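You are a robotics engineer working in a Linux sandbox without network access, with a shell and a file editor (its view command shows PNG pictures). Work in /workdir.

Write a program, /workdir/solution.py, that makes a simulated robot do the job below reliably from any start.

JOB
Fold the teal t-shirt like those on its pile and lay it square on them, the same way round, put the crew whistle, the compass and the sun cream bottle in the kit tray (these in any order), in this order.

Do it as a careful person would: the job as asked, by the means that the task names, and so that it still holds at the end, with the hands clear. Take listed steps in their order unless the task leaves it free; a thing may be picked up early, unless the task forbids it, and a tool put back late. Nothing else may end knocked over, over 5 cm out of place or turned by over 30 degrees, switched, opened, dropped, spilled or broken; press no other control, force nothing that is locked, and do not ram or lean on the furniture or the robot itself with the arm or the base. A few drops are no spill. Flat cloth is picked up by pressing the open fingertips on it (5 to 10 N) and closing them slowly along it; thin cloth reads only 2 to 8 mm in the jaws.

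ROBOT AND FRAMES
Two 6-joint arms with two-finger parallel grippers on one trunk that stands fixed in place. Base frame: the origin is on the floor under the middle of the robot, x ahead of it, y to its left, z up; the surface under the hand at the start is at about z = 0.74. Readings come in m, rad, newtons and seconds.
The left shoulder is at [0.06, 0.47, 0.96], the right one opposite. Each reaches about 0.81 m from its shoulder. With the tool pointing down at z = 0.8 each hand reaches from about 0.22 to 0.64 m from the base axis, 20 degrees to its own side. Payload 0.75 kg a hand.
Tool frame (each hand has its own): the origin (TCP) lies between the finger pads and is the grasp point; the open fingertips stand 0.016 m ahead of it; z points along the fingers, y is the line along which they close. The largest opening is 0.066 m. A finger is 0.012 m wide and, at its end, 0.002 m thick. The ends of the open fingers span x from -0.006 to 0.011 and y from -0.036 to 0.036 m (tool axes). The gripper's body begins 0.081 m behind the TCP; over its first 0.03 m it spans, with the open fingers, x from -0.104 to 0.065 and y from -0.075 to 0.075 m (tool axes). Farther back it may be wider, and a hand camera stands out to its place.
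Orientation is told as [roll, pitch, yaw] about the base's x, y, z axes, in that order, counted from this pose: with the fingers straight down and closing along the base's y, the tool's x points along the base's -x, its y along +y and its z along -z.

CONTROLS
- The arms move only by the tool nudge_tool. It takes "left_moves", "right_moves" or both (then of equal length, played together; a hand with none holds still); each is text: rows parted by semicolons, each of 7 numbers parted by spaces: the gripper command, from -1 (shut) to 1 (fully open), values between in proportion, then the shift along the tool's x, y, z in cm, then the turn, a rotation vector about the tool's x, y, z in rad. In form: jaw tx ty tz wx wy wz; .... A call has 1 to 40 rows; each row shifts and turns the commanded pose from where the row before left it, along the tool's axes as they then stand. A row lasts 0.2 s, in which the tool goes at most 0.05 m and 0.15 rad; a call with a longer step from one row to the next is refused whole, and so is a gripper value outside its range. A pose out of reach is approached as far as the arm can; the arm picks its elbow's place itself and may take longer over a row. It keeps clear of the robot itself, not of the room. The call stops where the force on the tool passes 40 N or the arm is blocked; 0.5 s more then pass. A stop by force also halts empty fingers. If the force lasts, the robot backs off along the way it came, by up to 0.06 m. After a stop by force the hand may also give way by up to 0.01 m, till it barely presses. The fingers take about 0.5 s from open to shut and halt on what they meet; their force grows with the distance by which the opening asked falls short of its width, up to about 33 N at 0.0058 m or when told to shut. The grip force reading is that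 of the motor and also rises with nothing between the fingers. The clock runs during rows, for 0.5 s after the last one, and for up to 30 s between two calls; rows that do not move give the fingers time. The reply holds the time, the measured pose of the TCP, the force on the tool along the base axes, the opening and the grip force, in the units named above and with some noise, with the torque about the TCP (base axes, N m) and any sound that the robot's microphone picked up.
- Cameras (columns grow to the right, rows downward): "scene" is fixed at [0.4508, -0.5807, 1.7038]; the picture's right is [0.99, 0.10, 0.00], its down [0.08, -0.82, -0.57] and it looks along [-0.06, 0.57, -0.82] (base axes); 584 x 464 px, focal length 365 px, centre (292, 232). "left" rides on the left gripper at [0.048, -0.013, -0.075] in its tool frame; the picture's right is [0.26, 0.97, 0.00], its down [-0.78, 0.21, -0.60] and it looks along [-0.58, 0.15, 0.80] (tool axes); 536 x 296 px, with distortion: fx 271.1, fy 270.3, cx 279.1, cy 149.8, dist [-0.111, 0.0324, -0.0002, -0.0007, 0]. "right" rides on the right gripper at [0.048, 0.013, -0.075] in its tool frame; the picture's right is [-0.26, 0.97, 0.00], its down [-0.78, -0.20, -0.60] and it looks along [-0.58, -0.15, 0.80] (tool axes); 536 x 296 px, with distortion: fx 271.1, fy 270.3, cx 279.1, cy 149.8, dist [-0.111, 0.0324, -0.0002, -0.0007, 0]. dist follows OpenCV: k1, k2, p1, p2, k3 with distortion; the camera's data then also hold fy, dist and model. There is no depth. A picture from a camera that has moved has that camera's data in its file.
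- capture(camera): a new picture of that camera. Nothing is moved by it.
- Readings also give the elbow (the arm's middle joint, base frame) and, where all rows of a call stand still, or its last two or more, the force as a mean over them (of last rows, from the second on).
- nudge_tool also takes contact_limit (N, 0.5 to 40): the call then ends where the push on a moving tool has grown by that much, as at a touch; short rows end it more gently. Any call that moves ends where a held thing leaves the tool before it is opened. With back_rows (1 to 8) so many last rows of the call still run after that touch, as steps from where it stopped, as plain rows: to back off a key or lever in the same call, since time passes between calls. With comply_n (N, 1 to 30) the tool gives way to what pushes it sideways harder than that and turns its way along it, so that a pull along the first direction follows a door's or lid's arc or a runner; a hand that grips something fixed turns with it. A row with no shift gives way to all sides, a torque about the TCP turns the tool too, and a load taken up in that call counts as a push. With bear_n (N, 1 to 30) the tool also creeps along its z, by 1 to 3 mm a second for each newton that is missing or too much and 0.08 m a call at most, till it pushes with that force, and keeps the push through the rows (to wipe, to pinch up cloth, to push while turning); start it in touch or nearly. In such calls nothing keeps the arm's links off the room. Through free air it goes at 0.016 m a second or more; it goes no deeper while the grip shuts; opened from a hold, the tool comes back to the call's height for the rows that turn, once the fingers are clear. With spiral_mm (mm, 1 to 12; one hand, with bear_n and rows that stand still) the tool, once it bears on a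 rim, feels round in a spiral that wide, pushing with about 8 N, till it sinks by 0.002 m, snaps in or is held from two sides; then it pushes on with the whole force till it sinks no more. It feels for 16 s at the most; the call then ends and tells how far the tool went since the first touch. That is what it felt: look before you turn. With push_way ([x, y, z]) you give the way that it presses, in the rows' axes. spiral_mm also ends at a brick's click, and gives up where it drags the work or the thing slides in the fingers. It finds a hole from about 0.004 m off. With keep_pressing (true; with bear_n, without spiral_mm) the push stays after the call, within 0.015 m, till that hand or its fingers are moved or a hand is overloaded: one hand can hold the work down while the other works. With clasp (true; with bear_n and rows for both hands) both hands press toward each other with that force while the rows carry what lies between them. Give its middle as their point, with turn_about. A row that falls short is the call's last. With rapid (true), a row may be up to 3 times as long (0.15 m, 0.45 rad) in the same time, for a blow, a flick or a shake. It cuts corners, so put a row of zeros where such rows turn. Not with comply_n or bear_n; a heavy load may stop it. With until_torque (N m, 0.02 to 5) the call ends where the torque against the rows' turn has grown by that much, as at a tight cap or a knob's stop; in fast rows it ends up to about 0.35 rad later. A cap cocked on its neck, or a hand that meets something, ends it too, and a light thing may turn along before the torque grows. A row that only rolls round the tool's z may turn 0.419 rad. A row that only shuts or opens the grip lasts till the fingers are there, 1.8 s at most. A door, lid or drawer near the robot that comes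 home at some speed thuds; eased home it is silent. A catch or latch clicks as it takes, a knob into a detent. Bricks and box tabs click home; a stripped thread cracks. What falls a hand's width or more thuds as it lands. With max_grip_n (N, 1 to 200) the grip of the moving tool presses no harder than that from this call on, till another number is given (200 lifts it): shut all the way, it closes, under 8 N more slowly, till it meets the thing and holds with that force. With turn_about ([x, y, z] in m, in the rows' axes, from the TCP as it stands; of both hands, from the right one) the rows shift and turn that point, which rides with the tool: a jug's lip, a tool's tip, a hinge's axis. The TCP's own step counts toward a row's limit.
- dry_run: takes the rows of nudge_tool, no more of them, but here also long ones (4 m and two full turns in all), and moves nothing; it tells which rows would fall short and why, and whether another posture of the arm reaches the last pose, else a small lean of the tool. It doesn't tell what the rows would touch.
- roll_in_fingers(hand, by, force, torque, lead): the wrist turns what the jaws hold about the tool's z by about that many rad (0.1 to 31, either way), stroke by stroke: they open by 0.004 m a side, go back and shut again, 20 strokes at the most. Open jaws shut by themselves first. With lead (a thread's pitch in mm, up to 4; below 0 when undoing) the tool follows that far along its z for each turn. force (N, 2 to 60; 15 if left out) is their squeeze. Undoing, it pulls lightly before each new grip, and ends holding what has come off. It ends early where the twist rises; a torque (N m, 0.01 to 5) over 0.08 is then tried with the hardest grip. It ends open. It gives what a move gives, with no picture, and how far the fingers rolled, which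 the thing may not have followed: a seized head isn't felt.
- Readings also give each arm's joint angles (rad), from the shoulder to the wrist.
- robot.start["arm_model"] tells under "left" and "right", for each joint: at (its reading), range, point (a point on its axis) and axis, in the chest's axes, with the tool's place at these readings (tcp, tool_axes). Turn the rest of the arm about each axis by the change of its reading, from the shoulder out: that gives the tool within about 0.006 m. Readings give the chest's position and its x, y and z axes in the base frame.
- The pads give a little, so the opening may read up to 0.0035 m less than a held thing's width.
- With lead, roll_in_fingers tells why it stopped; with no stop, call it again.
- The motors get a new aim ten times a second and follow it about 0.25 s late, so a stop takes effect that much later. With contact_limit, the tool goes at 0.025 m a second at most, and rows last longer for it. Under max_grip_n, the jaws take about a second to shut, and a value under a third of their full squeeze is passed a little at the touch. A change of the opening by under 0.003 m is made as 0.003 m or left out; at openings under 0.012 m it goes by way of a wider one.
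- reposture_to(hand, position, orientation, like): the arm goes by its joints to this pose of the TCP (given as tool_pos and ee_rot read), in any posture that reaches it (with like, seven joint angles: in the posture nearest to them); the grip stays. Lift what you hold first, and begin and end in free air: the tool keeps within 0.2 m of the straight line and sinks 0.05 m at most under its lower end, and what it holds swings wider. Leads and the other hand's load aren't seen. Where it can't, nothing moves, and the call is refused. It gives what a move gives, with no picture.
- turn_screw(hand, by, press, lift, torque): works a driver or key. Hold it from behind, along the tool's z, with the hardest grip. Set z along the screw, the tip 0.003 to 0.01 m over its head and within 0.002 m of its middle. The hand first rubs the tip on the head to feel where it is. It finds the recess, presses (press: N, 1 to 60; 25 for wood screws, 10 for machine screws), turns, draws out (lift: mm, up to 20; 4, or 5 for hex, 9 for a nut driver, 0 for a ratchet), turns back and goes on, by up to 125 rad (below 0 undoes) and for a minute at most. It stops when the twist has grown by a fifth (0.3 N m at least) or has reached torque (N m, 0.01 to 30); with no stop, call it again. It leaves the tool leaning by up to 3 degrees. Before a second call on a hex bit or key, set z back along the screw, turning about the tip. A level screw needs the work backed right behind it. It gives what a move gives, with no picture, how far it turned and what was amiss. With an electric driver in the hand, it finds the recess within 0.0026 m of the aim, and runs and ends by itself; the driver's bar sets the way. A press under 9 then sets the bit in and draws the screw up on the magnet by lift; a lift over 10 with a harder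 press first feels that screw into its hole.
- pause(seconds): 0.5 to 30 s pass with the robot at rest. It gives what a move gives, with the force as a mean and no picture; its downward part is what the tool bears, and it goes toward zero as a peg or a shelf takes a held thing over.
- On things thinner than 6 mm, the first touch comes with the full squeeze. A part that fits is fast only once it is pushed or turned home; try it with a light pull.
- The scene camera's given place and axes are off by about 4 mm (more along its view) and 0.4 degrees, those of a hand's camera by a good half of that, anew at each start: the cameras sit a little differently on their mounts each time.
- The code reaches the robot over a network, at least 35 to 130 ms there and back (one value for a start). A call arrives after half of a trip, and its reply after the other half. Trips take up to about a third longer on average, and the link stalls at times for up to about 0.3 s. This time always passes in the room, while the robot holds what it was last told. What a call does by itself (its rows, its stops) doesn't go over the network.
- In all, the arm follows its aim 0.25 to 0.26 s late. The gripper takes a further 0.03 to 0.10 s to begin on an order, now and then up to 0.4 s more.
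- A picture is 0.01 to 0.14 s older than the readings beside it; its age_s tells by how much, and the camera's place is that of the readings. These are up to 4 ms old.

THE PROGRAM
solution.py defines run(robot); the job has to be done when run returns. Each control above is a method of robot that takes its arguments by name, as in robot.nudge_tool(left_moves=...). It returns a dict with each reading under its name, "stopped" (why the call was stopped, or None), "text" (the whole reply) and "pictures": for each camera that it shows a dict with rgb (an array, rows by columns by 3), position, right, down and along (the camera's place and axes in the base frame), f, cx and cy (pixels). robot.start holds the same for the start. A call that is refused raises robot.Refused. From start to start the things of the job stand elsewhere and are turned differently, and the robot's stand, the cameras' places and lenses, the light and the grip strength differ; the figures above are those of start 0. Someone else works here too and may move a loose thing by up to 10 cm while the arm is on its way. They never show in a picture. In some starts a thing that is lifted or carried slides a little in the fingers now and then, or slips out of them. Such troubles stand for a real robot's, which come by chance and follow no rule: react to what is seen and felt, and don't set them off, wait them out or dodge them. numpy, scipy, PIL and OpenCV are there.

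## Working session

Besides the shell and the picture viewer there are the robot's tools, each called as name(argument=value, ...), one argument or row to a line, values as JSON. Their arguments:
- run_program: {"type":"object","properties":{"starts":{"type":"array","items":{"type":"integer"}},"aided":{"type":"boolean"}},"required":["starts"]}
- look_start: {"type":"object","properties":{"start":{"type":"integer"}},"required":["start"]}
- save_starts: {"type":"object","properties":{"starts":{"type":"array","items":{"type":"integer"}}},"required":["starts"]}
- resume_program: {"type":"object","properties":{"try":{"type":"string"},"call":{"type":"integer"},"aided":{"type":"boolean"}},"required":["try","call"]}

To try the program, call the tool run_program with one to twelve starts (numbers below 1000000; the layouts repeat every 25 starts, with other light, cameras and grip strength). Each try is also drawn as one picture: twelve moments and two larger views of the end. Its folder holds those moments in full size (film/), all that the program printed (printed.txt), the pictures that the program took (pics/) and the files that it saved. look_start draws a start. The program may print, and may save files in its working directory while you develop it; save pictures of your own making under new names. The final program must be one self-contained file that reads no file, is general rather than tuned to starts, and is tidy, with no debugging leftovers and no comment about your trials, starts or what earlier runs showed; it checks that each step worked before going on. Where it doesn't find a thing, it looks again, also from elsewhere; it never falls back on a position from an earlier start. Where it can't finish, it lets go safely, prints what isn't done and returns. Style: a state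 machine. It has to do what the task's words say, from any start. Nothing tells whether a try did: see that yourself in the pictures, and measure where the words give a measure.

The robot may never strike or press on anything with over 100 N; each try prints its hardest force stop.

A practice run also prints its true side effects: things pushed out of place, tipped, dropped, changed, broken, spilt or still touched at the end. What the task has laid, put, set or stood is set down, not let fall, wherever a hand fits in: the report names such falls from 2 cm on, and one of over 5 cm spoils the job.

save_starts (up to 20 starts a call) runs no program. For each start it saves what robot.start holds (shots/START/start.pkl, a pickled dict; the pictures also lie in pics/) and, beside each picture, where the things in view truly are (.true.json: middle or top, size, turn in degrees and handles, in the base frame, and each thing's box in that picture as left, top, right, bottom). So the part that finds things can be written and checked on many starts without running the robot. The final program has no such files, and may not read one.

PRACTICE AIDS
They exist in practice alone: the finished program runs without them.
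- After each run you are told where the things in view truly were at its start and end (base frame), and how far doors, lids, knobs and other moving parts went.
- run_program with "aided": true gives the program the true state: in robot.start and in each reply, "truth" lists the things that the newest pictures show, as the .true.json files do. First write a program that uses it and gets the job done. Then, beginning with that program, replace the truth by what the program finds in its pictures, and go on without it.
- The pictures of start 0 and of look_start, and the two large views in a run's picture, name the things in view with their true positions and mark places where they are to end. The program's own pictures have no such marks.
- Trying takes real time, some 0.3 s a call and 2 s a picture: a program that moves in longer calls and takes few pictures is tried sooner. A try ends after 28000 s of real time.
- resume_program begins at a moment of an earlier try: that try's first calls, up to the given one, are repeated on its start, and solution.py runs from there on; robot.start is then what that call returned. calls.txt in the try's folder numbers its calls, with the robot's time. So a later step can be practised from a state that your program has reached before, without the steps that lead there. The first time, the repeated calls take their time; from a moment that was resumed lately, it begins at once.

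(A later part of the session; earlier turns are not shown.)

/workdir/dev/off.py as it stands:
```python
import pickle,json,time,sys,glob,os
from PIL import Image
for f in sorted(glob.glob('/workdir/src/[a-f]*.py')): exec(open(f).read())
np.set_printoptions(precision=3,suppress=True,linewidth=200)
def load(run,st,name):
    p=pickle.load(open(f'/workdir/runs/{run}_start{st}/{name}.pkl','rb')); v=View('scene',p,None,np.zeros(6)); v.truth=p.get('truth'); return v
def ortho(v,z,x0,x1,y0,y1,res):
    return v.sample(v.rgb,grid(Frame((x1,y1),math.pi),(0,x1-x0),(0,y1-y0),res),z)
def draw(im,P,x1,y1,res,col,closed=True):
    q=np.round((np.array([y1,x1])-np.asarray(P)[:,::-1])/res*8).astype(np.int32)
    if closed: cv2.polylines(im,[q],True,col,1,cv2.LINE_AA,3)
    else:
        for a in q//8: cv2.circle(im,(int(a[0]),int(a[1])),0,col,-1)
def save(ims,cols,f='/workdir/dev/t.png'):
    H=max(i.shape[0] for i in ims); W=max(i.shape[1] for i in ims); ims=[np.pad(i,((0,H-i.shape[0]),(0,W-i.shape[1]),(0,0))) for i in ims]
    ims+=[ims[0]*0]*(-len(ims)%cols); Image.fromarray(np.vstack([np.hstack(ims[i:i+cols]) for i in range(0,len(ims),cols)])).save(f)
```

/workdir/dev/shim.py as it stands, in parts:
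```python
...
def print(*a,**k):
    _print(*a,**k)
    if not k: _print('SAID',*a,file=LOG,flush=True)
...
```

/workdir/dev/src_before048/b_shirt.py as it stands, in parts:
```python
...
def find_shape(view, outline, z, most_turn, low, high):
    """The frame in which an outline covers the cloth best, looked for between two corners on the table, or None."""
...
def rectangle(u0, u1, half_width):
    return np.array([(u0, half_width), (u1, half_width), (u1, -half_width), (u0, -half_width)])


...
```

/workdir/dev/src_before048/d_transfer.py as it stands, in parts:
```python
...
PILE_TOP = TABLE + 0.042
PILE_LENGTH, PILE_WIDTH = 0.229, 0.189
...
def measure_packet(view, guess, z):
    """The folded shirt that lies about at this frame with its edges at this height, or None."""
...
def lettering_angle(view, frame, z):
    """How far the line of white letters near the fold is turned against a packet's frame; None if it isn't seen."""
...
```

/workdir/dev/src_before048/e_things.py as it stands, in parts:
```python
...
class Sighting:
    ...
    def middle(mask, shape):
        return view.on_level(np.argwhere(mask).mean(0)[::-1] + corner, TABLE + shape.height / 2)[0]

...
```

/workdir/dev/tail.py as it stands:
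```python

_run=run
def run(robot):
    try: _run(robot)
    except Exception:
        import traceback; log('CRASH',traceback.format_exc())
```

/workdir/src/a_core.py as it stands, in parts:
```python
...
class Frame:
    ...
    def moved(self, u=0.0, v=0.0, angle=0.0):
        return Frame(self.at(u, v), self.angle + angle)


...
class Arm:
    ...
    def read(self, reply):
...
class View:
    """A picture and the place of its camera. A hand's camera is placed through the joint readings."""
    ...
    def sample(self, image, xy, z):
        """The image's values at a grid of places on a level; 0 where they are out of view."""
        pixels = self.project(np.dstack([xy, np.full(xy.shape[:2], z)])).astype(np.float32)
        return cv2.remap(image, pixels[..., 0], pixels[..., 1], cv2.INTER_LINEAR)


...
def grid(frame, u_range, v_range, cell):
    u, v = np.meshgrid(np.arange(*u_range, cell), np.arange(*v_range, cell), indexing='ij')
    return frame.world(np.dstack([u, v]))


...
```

View /workdir/dev/t.png

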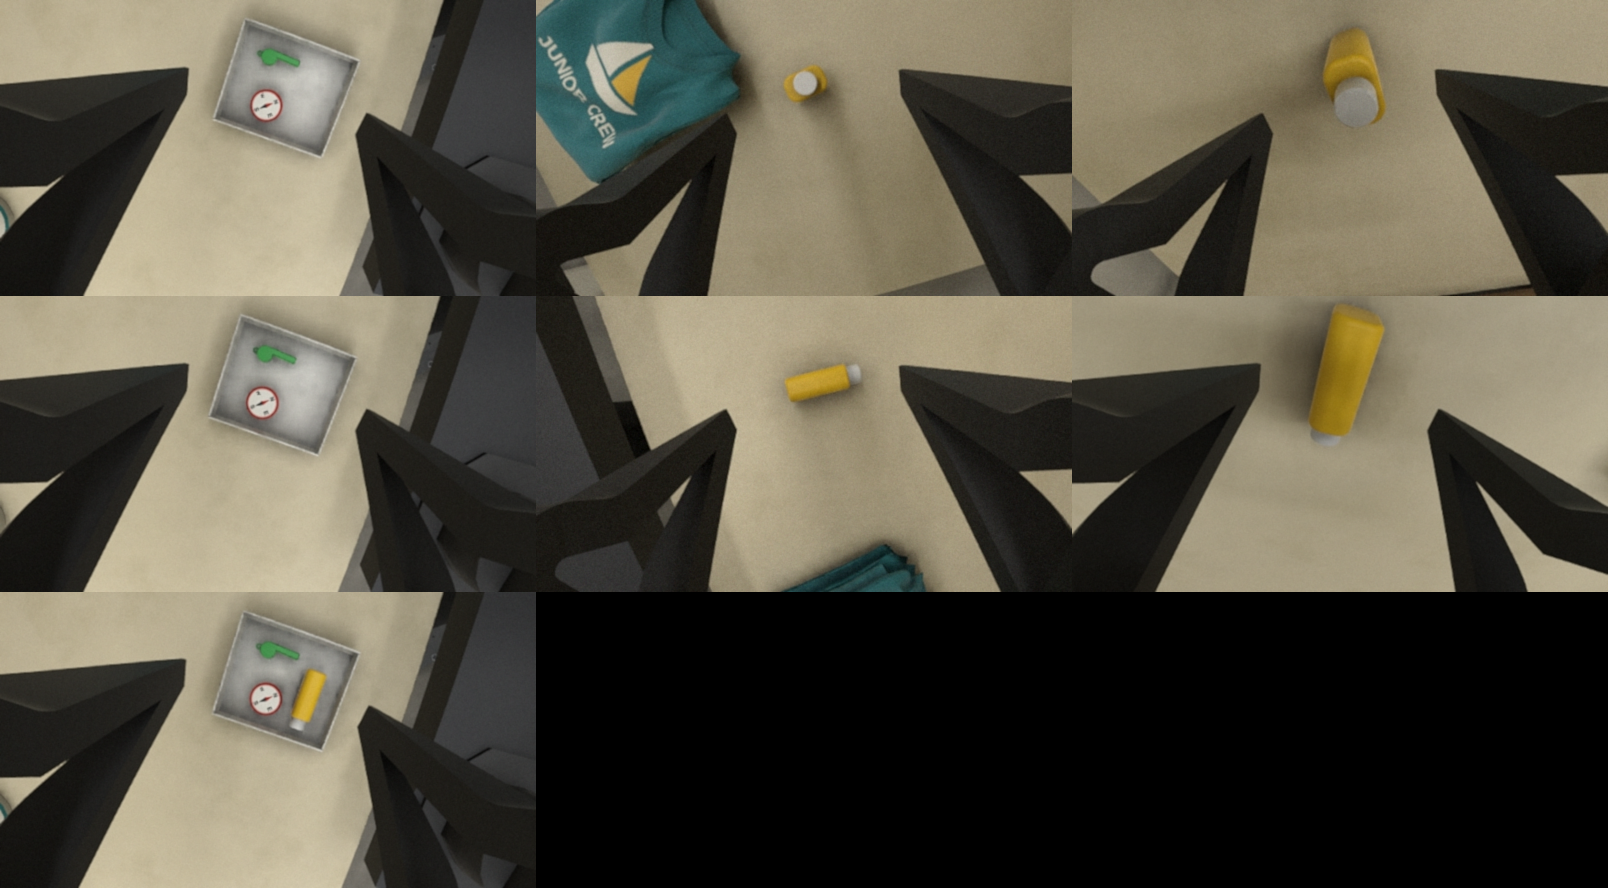

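```bash
cd /workdir; python3 -c "
from PIL import Image
im=Image.open('runs/049_start800/film/10_239s.png'); print(im.size)
im.crop((220,110,400,290)).resize((900,900),Image.LANCZOS).save('dev/t.png')
"
```

```text
(640, 400)
```

View /workdir/dev/t.png

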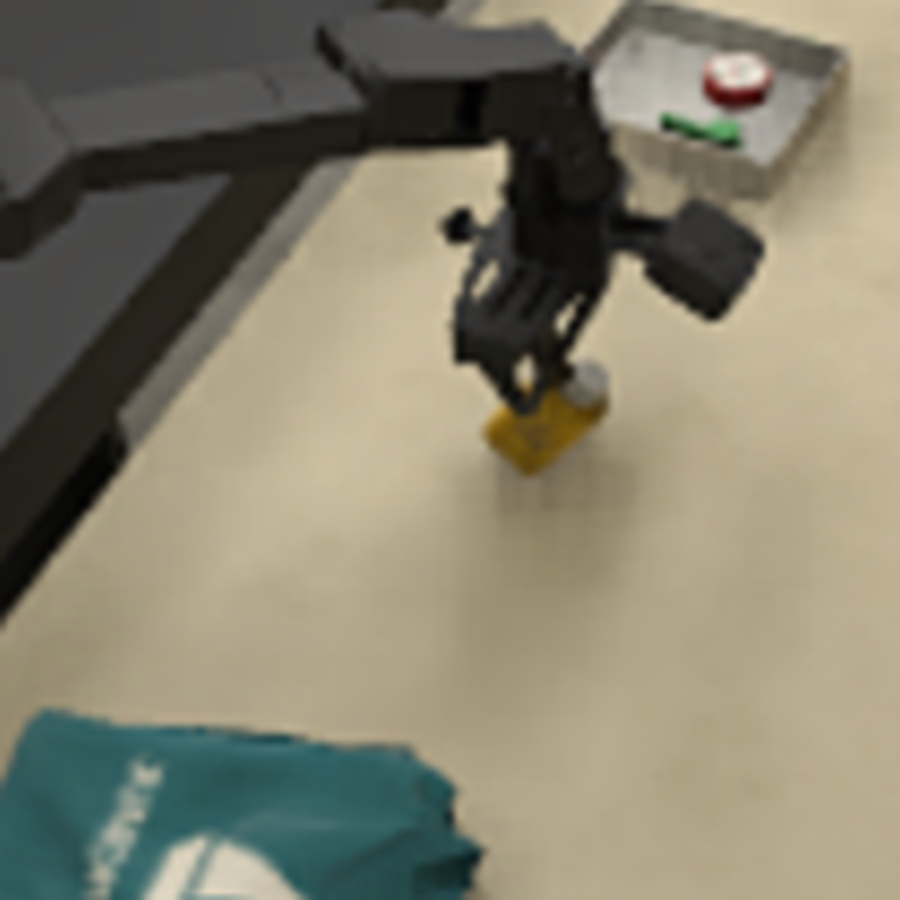

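```bash
cd /workdir; cat > dev/stacks.py <<'EOF'
import sys,glob,json,re
exec(open('/workdir/dev/off.py').read())
run=sys.argv[1]; starts=sys.argv[2:] or sorted(d.split('start')[1] for d in glob.glob(f'/workdir/runs/{run}_start*'))
ims=[]
def view(f):
    p=json.load(open(f[:-4]+'.json')); p['rgb']=np.array(Image.open(f).convert('RGB'))
    return View('scene',p,None,np.zeros(6))
for st in starts:
    fs=sorted(glob.glob(f'/workdir/runs/{run}_start{st}/pics/*_right.png'))
    vs=[(f,view(f)) for f in fs]
    tall=[(f,v) for f,v in vs if v.position[2]>1.185]
    pile=[(f,v) for f,v in vs if 1.165<v.position[2] and v.position[1]<-0.15]
    print(st,[(f.split('/')[-1][:3],round(v.position[2],3),round(v.position[1],2)) for f,v in vs if v.position[2]>1.12])
EOF
python3 dev/stacks.py 049; cat runs/049_start800/pics/106_right.json
```

```text
800 [('075', np.float64(1.162), np.float64(0.04)), ('078', np.float64(1.178), np.float64(-0.33)), ('093', np.float64(1.164), np.float64(0.02)), ('095', np.float64(1.179), np.float64(-0.34)), ('106', np.float64(1.203), np.float64(-0.31))]
801 [('076', np.float64(1.162), np.float64(0.06)), ('079', np.float64(1.176), np.float64(-0.33)), ('081', np.float64(1.178), np.float64(-0.3)), ('095', np.float64(1.158), np.float64(0.07)), ('097', np.float64(1.176), np.float64(-0.29)), ('109', np.float64(1.197), np.float64(-0.26))]
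802 [('072', np.float64(1.164), np.float64(0.05)), ('075', np.float64(1.184), np.float64(-0.33)), ('090', np.float64(1.164), np.float64(0.06)), ('092', np.float64(1.184), np.float64(-0.33)), ('103', np.float64(1.205), np.float64(-0.29))]
803 [('075', np.float64(1.166), np.float64(0.04)), ('078', np.float64(1.183), np.float64(-0.33)), ('093', np.float64(1.166), np.float64(0.05)), ('095', np.float64(1.187), np.float64(-0.32)), ('106', np.float64(1.205), np.float64(-0.28))]
804 [('077', np.float64(1.153), np.float64(0.06)), ('080', np.float64(1.178), np.float64(-0.33)), ('082', np.float64(1.175), np.float64(-0.3)), ('097', np.float64(1.151), np.float64(0.06)), ('099', np.float64(1.175), np.float64(-0.29)), ('110', np.float64(1.198), np.float64(-0.25))]
805 [('075', np.float64(1.164), np.float64(0.04)), ('078', np.float64(1.191), np.float64(-0.33)), ('080', np.float64(1.191), np.float64(-0.31)), ('094', np.float64(1.166), np.float64(0.06)), ('096', np.float64(1.184), np.float64(-0.3)), ('107', np.float64(1.209), np.float64(-0.26))]
806 [('077', np.float64(1.161), np.float64(0.06)), ('080', np.float64(1.177), np.float64(-0.32)), ('095', np.float64(1.164), np.float64(0.06)), ('097', np.float64(1.181), np.float64(-0.3)), ('108', np.float64(1.198), np.float64(-0.26))]
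807 [('076', np.float64(1.157), np.float64(0.06)), ('079', np.float64(1.181), np.float64(-0.33)), ('093', np.float64(1.159), np.float64(0.05)), ('095', np.float64(1.178), np.float64(-0.32)), ('107', np.float64(1.204), np.float64(-0.28))]
808 [('076', np.float64(1.16), np.float64(0.05)), ('079', np.float64(1.181), np.float64(-0.33)), ('093', np.float64(1.156), np.float64(0.06)), ('095', np.float64(1.174), np.float64(-0.34)), ('106', np.float64(1.2), np.float64(-0.3))]
809 [('077', np.float64(1.162), np.float64(0.05)), ('080', np.float64(1.179), np.float64(-0.33)), ('082', np.float64(1.185), np.float64(-0.31)), ('097', np.float64(1.167), np.float64(0.06)), ('099', np.float64(1.177), np.float64(-0.3)), ('110', np.float64(1.203), np.float64(-0.26))]
810 [('079', np.float64(1.164), np.float64(0.05)), ('082', np.float64(1.182), np.float64(-0.33)), ('084', np.float64(1.184), np.float64(-0.33)), ('098', np.float64(1.163), np.float64(0.03)), ('100', np.float64(1.18), np.float64(-0.32)), ('111', np.float64(1.205), np.float64(-0.28))]
811 [('077', np.float64(1.163), np.float64(0.06)), ('080', np.float64(1.179), np.float64(-0.33)), ('095', np.float64(1.167), np.float64(0.06)), ('097', np.float64(1.18), np.float64(-0.32)), ('109', np.float64(1.199), np.float64(-0.27))]
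{"position": [0.3793, -0.3079, 1.2034], "right": [0.963, -0.2693, 0.0092], "down": [-0.2643, -0.9376, 0.2256], "along": [-0.0522, -0.2196, -0.9741], "f": 271.1, "cx": 279.1, "cy": 149.8, "fy": 270.3, "dist": [-0.111, 0.0324, -0.0002, -0.0007, 0], "model": "radial", "age_s": 0.041}
```

```bash
cd /workdir; cat > dev/stacks.py <<'EOF'
import sys,glob,json,re
exec(open('/workdir/dev/off.py').read())
run=sys.argv[1]; starts=sys.argv[2:] or sorted(d.split('start')[1] for d in glob.glob(f'/workdir/runs/{run}_start*'))
ims=[]
def view(f):
    p=json.load(open(f[:-4]+'.json')); p['rgb']=np.array(Image.open(f).convert('RGB'))
    return View('scene',p,None,np.zeros(6))
for st in starts:
    fs=sorted(glob.glob(f'/workdir/runs/{run}_start{st}/pics/*_right.png'))
    vs=[view(f) for f in fs]
    vs=[v for v in vs if v.position[2]>1.165 and v.position[1]<-0.15]
    if len(vs)<2: print(st,'no views'); continue
    k=max(range(len(vs)),key=lambda i:(vs[i].position[2]>vs[max(0,i-1)].position[2]+0.012,i))
    before,after=vs[k-1],vs[k]
    z=PILE_TOP-0.008
    fr=find_shape(before,rectangle(0,PILE_LENGTH-0.008,PILE_WIDTH/2),z,0.7,(0.15,-0.8),(0.85,-0.12))
    pile=measure_packet(before,fr,z)
    mid=pile.middle.moved(angle=(lettering_angle(before,pile.frame,PILE_TOP) or 0)-0.01)
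    res=0.0008; R=0.16
    f=mid.moved(angle=math.pi)
    im=after.sample(after.rgb,grid(f,(-R,R),(-R,R),res),PILE_TOP+0.008).copy()
    for m,col in ((0,(255,255,0)),(0.025,(255,80,80))):
        a=int((R-PILE_LENGTH/2-m)/res); b=int((R-PILE_WIDTH/2-m)/res); n=im.shape[0]
        cv2.rectangle(im,(b,a),(n-b,n-a),col,1)
    cv2.putText(im,st,(4,16),0,0.6,(0,0,0),2)
    ims.append(im)
save(ims,4)
EOF
python3 dev/stacks.py 049
```

```text
(no output)
```

View /workdir/dev/t.png

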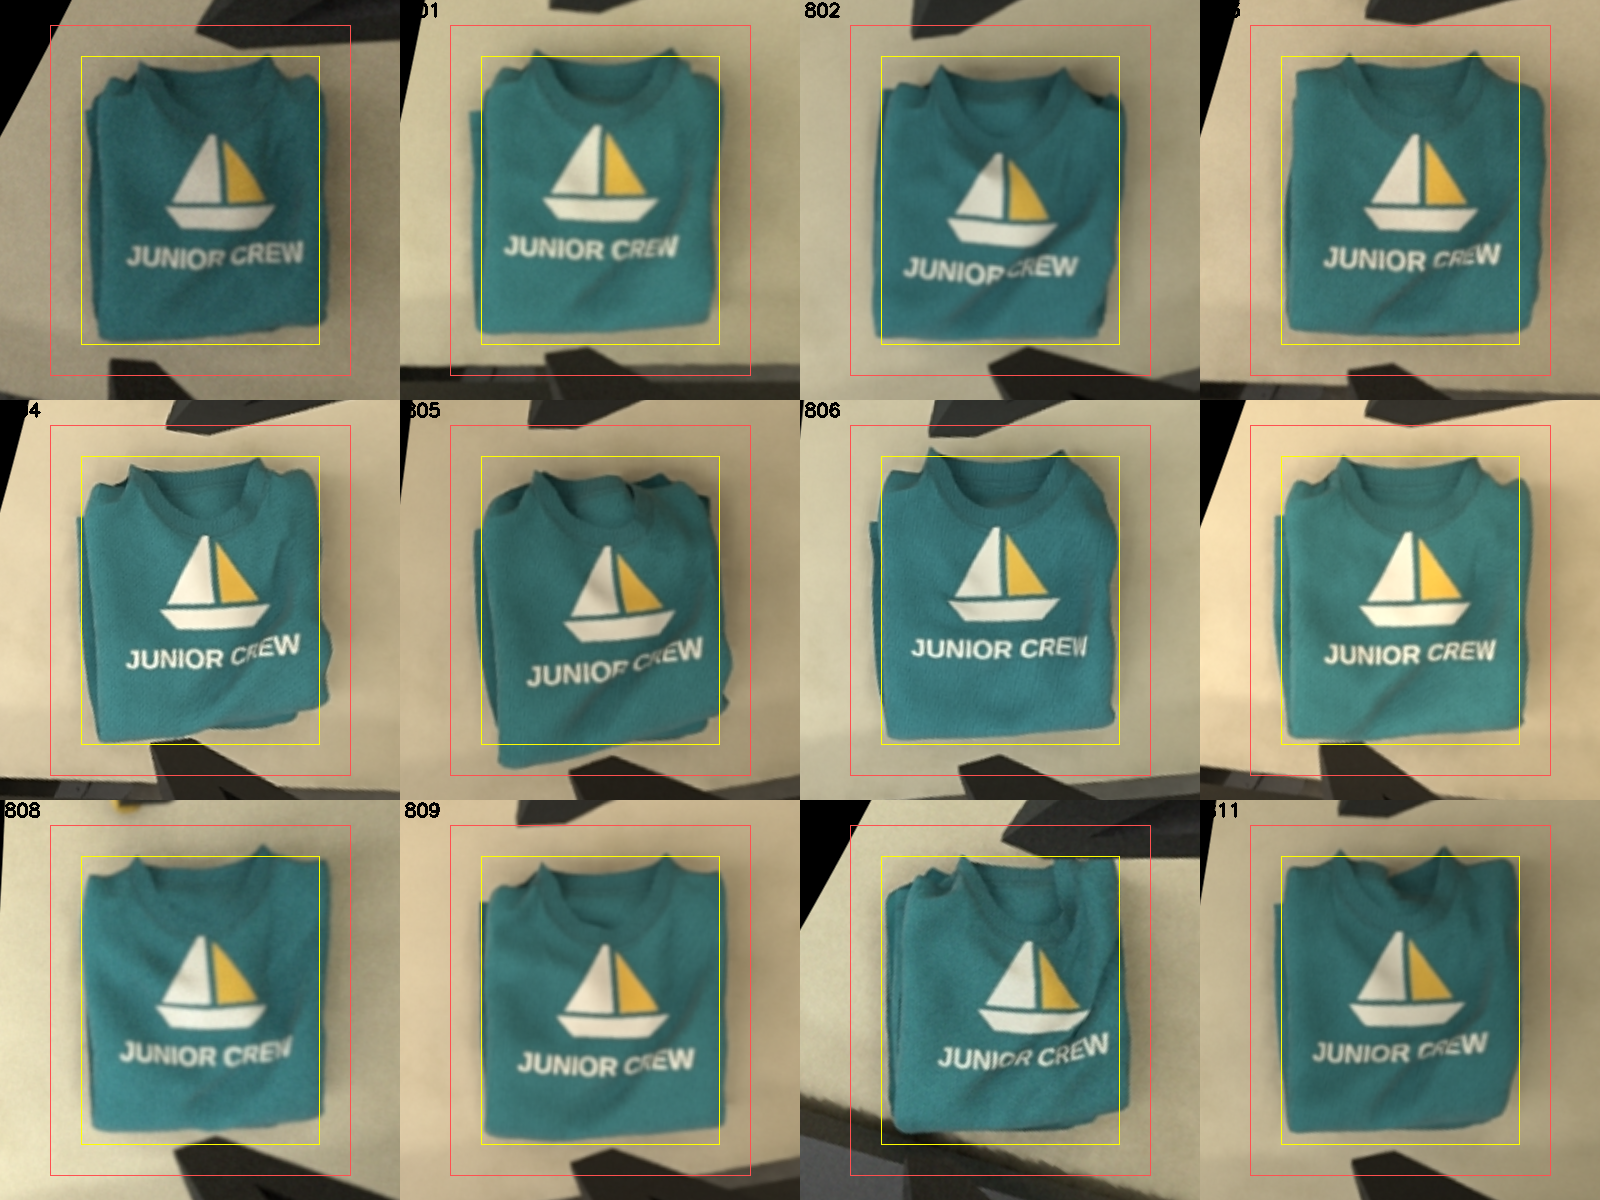

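run_program(
  starts=[812,813,814,815,816,817,818,819,820,821,822,823],
)

```text
start 812: the program ran to its end; ended at 288 s after 154 calls; force stops 0; side effects: none; picture: runs/050_start812/film.png
truly, at the start (base frame, m): teal t-shirt middle [0.461, 0.05, 0.742], its own corners (two of the hem, then the upper outer ends) [[0.229, -0.117, 0.742], [0.23, 0.216, 0.742], [0.576, 0.302, 0.743], [0.576, -0.203, 0.743]], the middle of its top edge [0.664, 0.05, 0.742], 100% lying open; crew whistle middle [0.47, 0.489, 0.75], turned 68.0 degrees; kit tray top [0.333, 0.372, 0.744], turned -15.0 degrees; compass middle [0.325, 0.584, 0.749], turned -53.0 degrees; sun cream bottle middle [0.564, -0.266, 0.783], turned -154.0 degrees; kit tray middle [0.333, 0.372, 0.757], turned -15.0 degrees; folded teal t-shirt middle [0.345, -0.293, 0.771], turned -90.0 degrees; folded teal t-shirt middle [0.344, -0.291, 0.75], turned -93.0 degrees
truly, at the end (base frame, m): teal t-shirt middle [0.338, -0.296, 0.795], its own corners (two of the hem, then the upper outer ends) [[0.422, -0.267, 0.791], [0.412, -0.318, 0.794], [0.373, -0.294, 0.793], [0.37, -0.344, 0.797]], the middle of its top edge [0.451, -0.307, 0.783], 28% lying open; crew whistle middle [0.343, 0.338, 0.754], turned -10.0 degrees; kit tray top [0.333, 0.372, 0.744], turned -15.0 degrees; compass middle [0.356, 0.408, 0.753], turned 21.0 degrees; sun cream bottle middle [0.293, 0.387, 0.787], turned 164.0 degrees; kit tray middle [0.333, 0.372, 0.757], turned -15.0 degrees; folded teal t-shirt middle [0.345, -0.293, 0.771], turned -90.0 degrees; folded teal t-shirt middle [0.344, -0.291, 0.75], turned -93.0 degrees
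The job is done.

start 813: the program ran to its end; ended at 289 s after 160 calls; force stops 0; side effects: none; picture: runs/050_start813/film.png
truly, at the start (base frame, m): teal t-shirt middle [0.461, 0.05, 0.742], its own corners (two of the hem, then the upper outer ends) [[0.229, -0.117, 0.742], [0.23, 0.216, 0.742], [0.576, 0.302, 0.743], [0.576, -0.203, 0.743]], the middle of its top edge [0.664, 0.05, 0.742], 100% lying open; crew whistle middle [0.335, 0.594, 0.75], turned 42.0 degrees; kit tray top [0.311, 0.379, 0.744], turned -75.0 degrees; compass middle [0.535, 0.375, 0.749], turned -84.0 degrees; sun cream bottle middle [0.542, -0.271, 0.783], turned 34.0 degrees; kit tray middle [0.311, 0.379, 0.757], turned -75.0 degrees; folded teal t-shirt middle [0.364, -0.298, 0.771], turned -81.0 degrees; folded teal t-shirt middle [0.364, -0.29, 0.75], turned -84.0 degrees
truly, at the end (base frame, m): teal t-shirt middle [0.351, -0.301, 0.795], its own corners (two of the hem, then the upper outer ends) [[0.421, -0.264, 0.79], [0.426, -0.317, 0.794], [0.386, -0.281, 0.788], [0.371, -0.331, 0.793]], the middle of its top edge [0.465, -0.29, 0.783], 27% lying open; crew whistle middle [0.346, 0.351, 0.754], turned 15.0 degrees; kit tray top [0.311, 0.379, 0.744], turned -75.0 degrees; compass middle [0.321, 0.416, 0.753], turned -158.0 degrees; sun cream bottle middle [0.276, 0.369, 0.787], turned 14.0 degrees; kit tray middle [0.311, 0.379, 0.757], turned -75.0 degrees; folded teal t-shirt middle [0.364, -0.298, 0.771], turned -81.0 degrees; folded teal t-shirt middle [0.364, -0.29, 0.75], turned -84.0 degrees
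The job is done.

start 814: the program ran to its end; ended at 299 s after 163 calls; force stops 0; side effects: none; picture: runs/050_start814/film.png
truly, at the start (base frame, m): teal t-shirt middle [0.461, 0.05, 0.742], its own corners (two of the hem, then the upper outer ends) [[0.23, -0.117, 0.742], [0.23, 0.216, 0.742], [0.576, 0.302, 0.743], [0.576, -0.202, 0.743]], the middle of its top edge [0.664, 0.05, 0.742], 100% lying open; crew whistle middle [0.401, 0.584, 0.75], turned 111.0 degrees; kit tray top [0.399, 0.366, 0.744], turned -89.0 degrees; compass middle [0.242, 0.535, 0.749], turned 64.0 degrees; sun cream bottle middle [0.536, -0.415, 0.783], turned -91.0 degrees; kit tray middle [0.399, 0.366, 0.757], turned -89.0 degrees; folded teal t-shirt middle [0.363, -0.288, 0.771], turned -93.0 degrees; folded teal t-shirt middle [0.362, -0.288, 0.75], turned -96.0 degrees
truly, at the end (base frame, m): teal t-shirt middle [0.355, -0.289, 0.794], its own corners (two of the hem, then the upper outer ends) [[0.423, -0.264, 0.791], [0.42, -0.31, 0.791], [0.378, -0.259, 0.79], [0.394, -0.309, 0.794]], the middle of its top edge [0.477, -0.3, 0.783], 29% lying open; crew whistle middle [0.419, 0.331, 0.754], turned 180.0 degrees; kit tray top [0.399, 0.366, 0.744], turned -89.0 degrees; compass middle [0.42, 0.397, 0.753], turned -27.0 degrees; sun cream bottle middle [0.359, 0.369, 0.787], turned -179.0 degrees; kit tray middle [0.399, 0.366, 0.757], turned -89.0 degrees; folded teal t-shirt middle [0.363, -0.288, 0.771], turned -93.0 degrees; folded teal t-shirt middle [0.362, -0.288, 0.75], turned -96.0 degrees
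The job is done.

start 815: the program ran to its end; ended at 289 s after 157 calls; force stops 0; side effects: none; picture: runs/050_start815/film.png
truly, at the start (base frame, m): teal t-shirt middle [0.461, 0.05, 0.742], its own corners (two of the hem, then the upper outer ends) [[0.229, -0.117, 0.742], [0.23, 0.216, 0.742], [0.576, 0.302, 0.743], [0.576, -0.203, 0.743]], the middle of its top edge [0.664, 0.05, 0.742], 100% lying open; crew whistle middle [0.426, 0.519, 0.75], turned 171.0 degrees; kit tray top [0.352, 0.353, 0.744], turned -72.0 degrees; compass middle [0.309, 0.632, 0.749], turned -23.0 degrees; sun cream bottle middle [0.545, -0.274, 0.783], turned -41.0 degrees; kit tray middle [0.352, 0.353, 0.757], turned -72.0 degrees; folded teal t-shirt middle [0.349, -0.297, 0.771], turned -85.0 degrees; folded teal t-shirt middle [0.349, -0.291, 0.75], turned -87.0 degrees
truly, at the end (base frame, m): teal t-shirt middle [0.345, -0.297, 0.796], its own corners (two of the hem, then the upper outer ends) [[0.427, -0.26, 0.791], [0.425, -0.308, 0.791], [0.383, -0.274, 0.79], [0.357, -0.319, 0.796]], the middle of its top edge [0.446, -0.267, 0.785], 26% lying open; crew whistle middle [0.388, 0.33, 0.754], turned -165.0 degrees; kit tray top [0.357, 0.354, 0.744], turned -73.0 degrees; compass middle [0.36, 0.391, 0.753], turned -93.0 degrees; sun cream bottle middle [0.324, 0.348, 0.787], turned 17.0 degrees; kit tray middle [0.357, 0.354, 0.757], turned -73.0 degrees; folded teal t-shirt middle [0.349, -0.298, 0.771], turned -84.0 degrees; folded teal t-shirt middle [0.349, -0.291, 0.75], turned -87.0 degrees
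The job is done.

start 816: the program ran to its end; ended at 294 s after 156 calls; force stops 0; side effects: none; picture: runs/050_start816/film.png
truly, at the start (base frame, m): teal t-shirt middle [0.461, 0.05, 0.742], its own corners (two of the hem, then the upper outer ends) [[0.229, -0.117, 0.742], [0.23, 0.216, 0.742], [0.576, 0.302, 0.743], [0.576, -0.203, 0.743]], the middle of its top edge [0.664, 0.05, 0.742], 100% lying open; crew whistle middle [0.445, 0.491, 0.75], turned 101.0 degrees; kit tray top [0.326, 0.359, 0.744], turned -89.0 degrees; compass middle [0.356, 0.561, 0.749], turned 14.0 degrees; sun cream bottle middle [0.609, -0.232, 0.783], turned -132.0 degrees; kit tray middle [0.326, 0.359, 0.757], turned -89.0 degrees; folded teal t-shirt middle [0.424, -0.339, 0.771], turned -75.0 degrees; folded teal t-shirt middle [0.422, -0.33, 0.75], turned -78.0 degrees
truly, at the end (base frame, m): teal t-shirt middle [0.418, -0.347, 0.795], its own corners (two of the hem, then the upper outer ends) [[0.485, -0.301, 0.791], [0.483, -0.341, 0.79], [0.432, -0.306, 0.792], [0.453, -0.38, 0.796]], the middle of its top edge [0.532, -0.325, 0.783], 28% lying open; crew whistle middle [0.346, 0.326, 0.754], turned 180.0 degrees; kit tray top [0.326, 0.359, 0.744], turned -89.0 degrees; compass middle [0.341, 0.391, 0.753], turned -76.0 degrees; sun cream bottle middle [0.283, 0.36, 0.787], turned 180.0 degrees; kit tray middle [0.326, 0.359, 0.757], turned -89.0 degrees; folded teal t-shirt middle [0.424, -0.339, 0.771], turned -75.0 degrees; folded teal t-shirt middle [0.422, -0.33, 0.75], turned -78.0 degrees
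The job is done.

start 817: the program ran to its end; ended at 291 s after 152 calls; force stops 0; side effects: none; picture: runs/050_start817/film.png
truly, at the start (base frame, m): teal t-shirt middle [0.461, 0.05, 0.742], its own corners (two of the hem, then the upper outer ends) [[0.23, -0.117, 0.742], [0.23, 0.216, 0.742], [0.576, 0.302, 0.743], [0.576, -0.202, 0.743]], the middle of its top edge [0.664, 0.05, 0.742], 100% lying open; crew whistle middle [0.526, 0.451, 0.75], turned 164.0 degrees; kit tray top [0.316, 0.355, 0.744], turned -83.0 degrees; compass middle [0.292, 0.576, 0.749], turned -165.0 degrees; sun cream bottle middle [0.54, -0.305, 0.783], turned -29.0 degrees; kit tray middle [0.316, 0.355, 0.757], turned -83.0 degrees; folded teal t-shirt middle [0.348, -0.291, 0.771], turned -93.0 degrees; folded teal t-shirt middle [0.347, -0.29, 0.75], turned -95.0 degrees
truly, at the end (base frame, m): teal t-shirt middle [0.335, -0.295, 0.795], its own corners (two of the hem, then the upper outer ends) [[0.424, -0.269, 0.792], [0.414, -0.316, 0.795], [0.378, -0.311, 0.794], [0.355, -0.33, 0.797]], the middle of its top edge [0.445, -0.299, 0.783], 27% lying open; crew whistle middle [0.334, 0.321, 0.754], turned -174.0 degrees; kit tray top [0.316, 0.354, 0.744], turned -83.0 degrees; compass middle [0.327, 0.381, 0.753], turned 111.0 degrees; sun cream bottle middle [0.274, 0.349, 0.787], turned 4.0 degrees; kit tray middle [0.316, 0.354, 0.757], turned -83.0 degrees; folded teal t-shirt middle [0.348, -0.292, 0.771], turned -92.0 degrees; folded teal t-shirt middle [0.347, -0.29, 0.75], turned -95.0 degrees
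The job is done.

start 818: the program ran to its end; ended at 294 s after 168 calls; force stops 0; side effects: none; picture: runs/050_start818/film.png
truly, at the start (base frame, m): teal t-shirt middle [0.411, 0.0, 0.742], its own corners (two of the hem, then the upper outer ends) [[0.18, -0.167, 0.742], [0.18, 0.166, 0.742], [0.526, 0.252, 0.743], [0.526, -0.252, 0.743]], the middle of its top edge [0.614, 0.0, 0.742], 100% lying open; crew whistle middle [0.587, 0.303, 0.75], turned 105.0 degrees; kit tray top [0.313, 0.386, 0.744], turned -81.0 degrees; compass middle [0.325, 0.589, 0.749], turned 21.0 degrees; sun cream bottle middle [0.534, -0.298, 0.783], turned -43.0 degrees; kit tray middle [0.313, 0.386, 0.757], turned -81.0 degrees; folded teal t-shirt middle [0.305, -0.382, 0.771], turned -89.0 degrees
truly, at the end (base frame, m): teal t-shirt middle [0.296, -0.381, 0.794], its own corners (two of the hem, then the upper outer ends) [[0.381, -0.353, 0.791], [0.379, -0.399, 0.791], [0.325, -0.372, 0.791], [0.311, -0.428, 0.794]], the middle of its top edge [0.407, -0.381, 0.783], 28% lying open; crew whistle middle [0.338, 0.356, 0.754], turned -172.0 degrees; kit tray top [0.312, 0.386, 0.744], turned -81.0 degrees; compass middle [0.326, 0.414, 0.753], turned -58.0 degrees; sun cream bottle middle [0.28, 0.38, 0.787], turned 11.0 degrees; folded teal t-shirt middle [0.305, -0.385, 0.771], turned -89.0 degrees; kit tray middle [0.312, 0.386, 0.757], turned -81.0 degrees
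pick_up: the fingers missed the compass
The job is done.

start 819: the program ran to its end; ended at 294 s after 174 calls; force stops 0; side effects: crew cream was dropped, not set down; sun cream bottle was let fall 6 cm into its place; picture: runs/050_start819/film.png
truly, at the start (base frame, m): teal t-shirt middle [0.461, 0.05, 0.742], its own corners (two of the hem, then the upper outer ends) [[0.229, -0.117, 0.742], [0.23, 0.216, 0.742], [0.576, 0.302, 0.743], [0.576, -0.203, 0.743]], the middle of its top edge [0.664, 0.05, 0.742], 100% lying open; crew whistle middle [0.378, 0.521, 0.75], turned -171.0 degrees; kit tray top [0.339, 0.381, 0.744], turned -110.0 degrees; compass middle [0.302, 0.588, 0.749], turned -1.0 degrees; sun cream bottle middle [0.699, -0.309, 0.783], turned -34.0 degrees; kit tray middle [0.339, 0.381, 0.757], turned -110.0 degrees; folded teal t-shirt middle [0.402, -0.342, 0.771], turned -106.0 degrees; folded teal t-shirt middle [0.401, -0.339, 0.75], turned -109.0 degrees
truly, at the end (base frame, m): teal t-shirt middle [0.39, -0.348, 0.794], its own corners (two of the hem, then the upper outer ends) [[0.48, -0.343, 0.792], [0.462, -0.389, 0.796], [0.418, -0.36, 0.792], [0.416, -0.388, 0.797]], the middle of its top edge [0.498, -0.382, 0.783], 28% lying open; crew whistle middle [0.366, 0.122, 0.754], turned -101.0 degrees; kit tray top [0.394, 0.081, 0.744], turned -132.0 degrees; compass middle [0.427, 0.105, 0.753], turned 48.0 degrees; sun cream bottle middle [0.419, 0.037, 0.758], turned -77.0 degrees; folded teal t-shirt middle [0.402, -0.344, 0.771], turned -106.0 degrees; folded teal t-shirt middle [0.401, -0.339, 0.75], turned -109.0 degrees
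put_in_tray: the sun cream bottle met something on its way down
pass_on: the sun cream bottle met something on its way down
The job is done.

start 820: the program ran to its end; ended at 271 s after 153 calls; force stops 0; side effects: none; picture: runs/050_start820/film.png
truly, at the start (base frame, m): teal t-shirt middle [0.461, -0.05, 0.742], its own corners (two of the hem, then the upper outer ends) [[0.229, -0.217, 0.742], [0.23, 0.116, 0.742], [0.576, 0.202, 0.743], [0.576, -0.303, 0.743]], the middle of its top edge [0.664, -0.05, 0.742], 100% lying open; crew whistle middle [0.281, 0.403, 0.75], turned 14.0 degrees; kit tray top [0.525, 0.41, 0.744], turned 168.0 degrees; compass middle [0.383, 0.48, 0.749], turned 83.0 degrees; sun cream bottle middle [0.638, -0.316, 0.783], turned 172.0 degrees; folded teal t-shirt middle [0.416, -0.439, 0.771], turned -93.0 degrees; folded teal t-shirt middle [0.414, -0.439, 0.75], turned -96.0 degrees; kit tray middle [0.525, 0.41, 0.757], turned 168.0 degrees
truly, at the end (base frame, m): teal t-shirt middle [0.402, -0.437, 0.796], its own corners (two of the hem, then the upper outer ends) [[0.469, -0.421, 0.79], [0.466, -0.466, 0.792], [0.433, -0.421, 0.802], [0.43, -0.46, 0.788]], the middle of its top edge [0.519, -0.452, 0.791], 26% lying open; crew whistle middle [0.539, 0.369, 0.754], turned -16.0 degrees; kit tray top [0.524, 0.41, 0.744], turned 168.0 degrees; compass middle [0.547, 0.44, 0.753], turned 158.0 degrees; sun cream bottle middle [0.485, 0.418, 0.787], turned 169.0 degrees; folded teal t-shirt middle [0.416, -0.443, 0.771], turned -92.0 degrees; folded teal t-shirt middle [0.414, -0.439, 0.75], turned -96.0 degrees; kit tray middle [0.524, 0.41, 0.757], turned 168.0 degrees
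The job is done.

start 821: the program ran to its end; ended at 279 s after 151 calls; force stops 0; side effects: none; picture: runs/050_start821/film.png
truly, at the start (base frame, m): teal t-shirt middle [0.411, 0.05, 0.742], its own corners (two of the hem, then the upper outer ends) [[0.18, -0.117, 0.742], [0.18, 0.216, 0.742], [0.526, 0.302, 0.743], [0.526, -0.202, 0.743]], the middle of its top edge [0.614, 0.05, 0.742], 100% lying open; crew whistle middle [0.483, 0.526, 0.75], turned 106.0 degrees; kit tray top [0.389, 0.394, 0.744], turned -92.0 degrees; compass middle [0.284, 0.582, 0.749], turned 115.0 degrees; sun cream bottle middle [0.55, -0.385, 0.783], turned -133.0 degrees; kit tray middle [0.389, 0.394, 0.757], turned -92.0 degrees; folded teal t-shirt middle [0.292, -0.297, 0.771], turned -93.0 degrees; folded teal t-shirt middle [0.291, -0.297, 0.75], turned -96.0 degrees
truly, at the end (base frame, m): teal t-shirt middle [0.279, -0.293, 0.795], its own corners (two of the hem, then the upper outer ends) [[0.357, -0.267, 0.791], [0.359, -0.316, 0.792], [0.311, -0.256, 0.79], [0.307, -0.335, 0.797]], the middle of its top edge [0.391, -0.291, 0.787], 27% lying open; crew whistle middle [0.406, 0.354, 0.754], turned 177.0 degrees; kit tray top [0.389, 0.393, 0.744], turned -92.0 degrees; compass middle [0.401, 0.414, 0.753], turned 25.0 degrees; sun cream bottle middle [0.348, 0.387, 0.787], turned -179.0 degrees; kit tray middle [0.389, 0.393, 0.757], turned -92.0 degrees; folded teal t-shirt middle [0.292, -0.3, 0.771], turned -93.0 degrees; folded teal t-shirt middle [0.291, -0.297, 0.75], turned -96.0 degrees
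The job is done.

start 822: the program ran to its end; ended at 278 s after 152 calls; force stops 0; side effects: none; picture: runs/050_start822/film.png
truly, at the start (base frame, m): teal t-shirt middle [0.461, 0.05, 0.742], its own corners (two of the hem, then the upper outer ends) [[0.229, -0.117, 0.742], [0.23, 0.216, 0.742], [0.576, 0.302, 0.743], [0.576, -0.203, 0.743]], the middle of its top edge [0.664, 0.05, 0.742], 100% lying open; crew whistle middle [0.502, 0.585, 0.75], turned -115.0 degrees; kit tray top [0.411, 0.405, 0.744], turned 18.0 degrees; compass middle [0.257, 0.337, 0.749], turned -85.0 degrees; sun cream bottle middle [0.673, -0.413, 0.783], turned -166.0 degrees; kit tray middle [0.411, 0.405, 0.757], turned 18.0 degrees; folded teal t-shirt middle [0.415, -0.336, 0.771], turned -79.0 degrees; folded teal t-shirt middle [0.414, -0.326, 0.75], turned -82.0 degrees
truly, at the end (base frame, m): teal t-shirt middle [0.405, -0.342, 0.795], its own corners (two of the hem, then the upper outer ends) [[0.483, -0.291, 0.792], [0.492, -0.336, 0.796], [0.429, -0.302, 0.793], [0.442, -0.383, 0.797]], the middle of its top edge [0.509, -0.316, 0.783], 27% lying open; crew whistle middle [0.442, 0.378, 0.754], turned -158.0 degrees; kit tray top [0.411, 0.405, 0.744], turned 18.0 degrees; compass middle [0.419, 0.442, 0.753], turned -155.0 degrees; sun cream bottle middle [0.375, 0.392, 0.787], turned -159.0 degrees; kit tray middle [0.411, 0.405, 0.757], turned 18.0 degrees; folded teal t-shirt middle [0.415, -0.336, 0.771], turned -79.0 degrees; folded teal t-shirt middle [0.414, -0.326, 0.75], turned -82.0 degrees
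The job is done.

start 823: the program ran to its end; ended at 265 s after 152 calls; force stops 0; side effects: none; picture: runs/050_start823/film.png
truly, at the start (base frame, m): teal t-shirt middle [0.461, 0.05, 0.742], its own corners (two of the hem, then the upper outer ends) [[0.229, -0.117, 0.742], [0.23, 0.216, 0.742], [0.576, 0.302, 0.743], [0.576, -0.203, 0.743]], the middle of its top edge [0.664, 0.05, 0.742], 100% lying open; crew whistle middle [0.408, 0.544, 0.75], turned 62.0 degrees; kit tray top [0.547, 0.456, 0.744], turned -11.0 degrees; compass middle [0.262, 0.3, 0.749], turned -105.0 degrees; sun cream bottle middle [0.513, -0.271, 0.783], turned -86.0 degrees; folded teal t-shirt middle [0.331, -0.296, 0.771], turned -90.0 degrees; kit tray middle [0.547, 0.456, 0.757], turned -11.0 degrees; folded teal t-shirt middle [0.329, -0.294, 0.75], turned -93.0 degrees
truly, at the end (base frame, m): teal t-shirt middle [0.325, -0.298, 0.795], its own corners (two of the hem, then the upper outer ends) [[0.405, -0.276, 0.791], [0.399, -0.32, 0.79], [0.365, -0.256, 0.79], [0.351, -0.355, 0.796]], the middle of its top edge [0.44, -0.305, 0.783], 25% lying open; crew whistle middle [0.57, 0.414, 0.754], turned -8.0 degrees; kit tray top [0.548, 0.457, 0.744], turned -11.0 degrees; compass middle [0.576, 0.483, 0.753], turned -25.0 degrees; sun cream bottle middle [0.514, 0.461, 0.787], turned -8.0 degrees; folded teal t-shirt middle [0.331, -0.296, 0.771], turned -90.0 degrees; folded teal t-shirt middle [0.329, -0.294, 0.75], turned -93.0 degrees; kit tray middle [0.548, 0.457, 0.757], turned -11.0 degrees
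The job is done.
```

View /workdir/runs/050_start819/film.png

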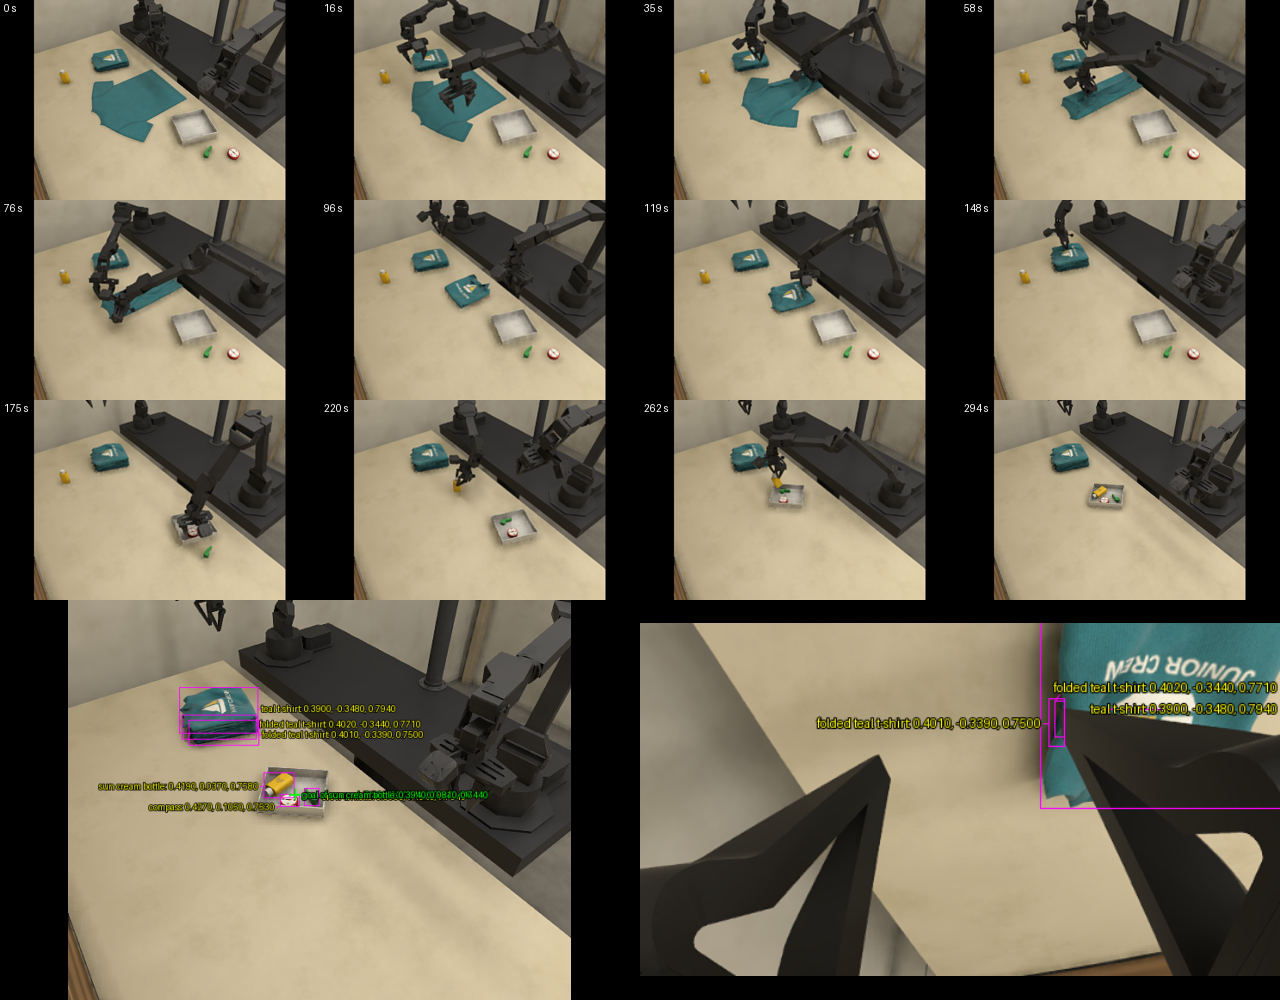

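```bash
cd /workdir; sed -n 112,180p runs/050_start819/calls.txt | paste - - - ; ls runs/050_start819/pics/*.png | tail -14; ls runs/050_start819/film; cat build.sh; ls src dev
```

```text
112 198.7 s nudge_tool	113 202.7 s nudge_tool	114 202.7 s capture
115 205.2 s nudge_tool	116 205.2 s capture	117 208.6 s nudge_tool
118 208.7 s capture	119 209.5 s nudge_tool	120 210.7 s nudge_tool
121 211.7 s nudge_tool	122 217.5 s nudge_tool	123 218.2 s nudge_tool
124 219.8 s nudge_tool	125 220.7 s nudge_tool	126 223.2 s nudge_tool
127 226.8 s nudge_tool	128 227.8 s nudge_tool	129 227.8 s capture
130 231.4 s nudge_tool	131 231.5 s capture	132 235.6 s nudge_tool
133 239.8 s nudge_tool	134 239.8 s capture	135 240.9 s nudge_tool
136 242.1 s nudge_tool	137 243.1 s nudge_tool	138 243.2 s dry_run
139 248.6 s nudge_tool	140 249.4 s nudge_tool	141 251.8 s nudge_tool
142 252.6 s nudge_tool	143 253.7 s nudge_tool	144 259.1 s nudge_tool
145 259.9 s nudge_tool	146 261.1 s nudge_tool	147 261.9 s nudge_tool
148 263.3 s nudge_tool	149 264.1 s nudge_tool	150 265.3 s nudge_tool
151 266.1 s nudge_tool	152 266.9 s nudge_tool	153 268.1 s nudge_tool
154 268.8 s nudge_tool	155 270.5 s nudge_tool	156 271.3 s nudge_tool
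157 272.5 s nudge_tool	158 274.3 s nudge_tool	159 275.5 s nudge_tool
160 276.5 s nudge_tool	161 277.2 s nudge_tool	162 280.6 s nudge_tool
163 280.7 s capture	164 282.0 s nudge_tool	165 282.1 s capture
166 284.1 s nudge_tool	167 284.2 s capture	168 286.9 s nudge_tool
169 286.9 s capture	170 288.0 s nudge_tool	171 288.8 s nudge_tool
172 289.7 s nudge_tool	173 290.5 s nudge_tool	174 293.5 s nudge_tool
runs/050_start819/pics/112_left.png
runs/050_start819/pics/124_left.png
runs/050_start819/pics/126_left.png
runs/050_start819/pics/129_left.png
runs/050_start819/pics/140_left.png
runs/050_start819/pics/142_right.png
runs/050_start819/pics/145_right.png
runs/050_start819/pics/157_left.png
runs/050_start819/pics/160_right.png
runs/050_start819/pics/163_left.png
runs/050_start819/pics/195_left.png
runs/050_start819/pics/197_left.png
runs/050_start819/pics/199_left.png
runs/050_start819/pics/201_left.png
00_0s.png
01_16s.png
02_35s.png
03_58s.png
04_76s.png
05_96s.png
06_119s.png
07_148s.png
08_175s.png
09_220s.png
10_262s.png
11_294s.png
cd /workdir
if [ "$1" = final ]; then cat src/[a-g]_*.py > solution.py; else cat src/[a-g]_*.py dev/shim.py dev/$1.py dev/tail.py > solution.py; fi
dev:
cal1.py
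cal2.py
cal3.py
cal4.py
clear.py
col.py
e1.py
e10.py
e11.py
e12.py
e13.py
e14.py
e15.py
e16.py
e17.py
e18.py
e19.py
e2.py
e20.py
e21.py
e22.py
e3.py
e4.py
e5.py
e6.py
e7.py
e8.py
e9.py
ed.py
fake.py
fake2.py
faults2.py
faults_old.py
final_049.py
final_v1.py
fit.py
fit2.py
full.py
full_trayfault.py
gr.npy
gr.py
grid.py
hf.sh
items.py
kin.py
last.sh
lib0.py
lib1.py
lib2.py
logo.py
lp.py
lp2.py
m0.png
m1.png
m2.png
mont.py
montage.py
off.py
old_draw.py
old_flip.py
old_half.py
opt.py
ph.py
pics.py
pl.py
plat.py
pm.py
pr.py
pr2.py
q.py
queue.txt
reach2.py
rect.py
reg.py
res.py
shim.py
show.py
shp.py
spots.py
src_before048
src_v1
stacks.py
sum.sh
sz.py
t.png
t1.png
t1.py
t2.png
t2.py
tail.py
tf.py
tl.py
tl2.py
tops.py
tr.py
tw.py
wid.py

src:
a_core.py
b_shirt.py
c_cloth.py
d_transfer.py
e_things.py
f_kit.py
g_job.py
```

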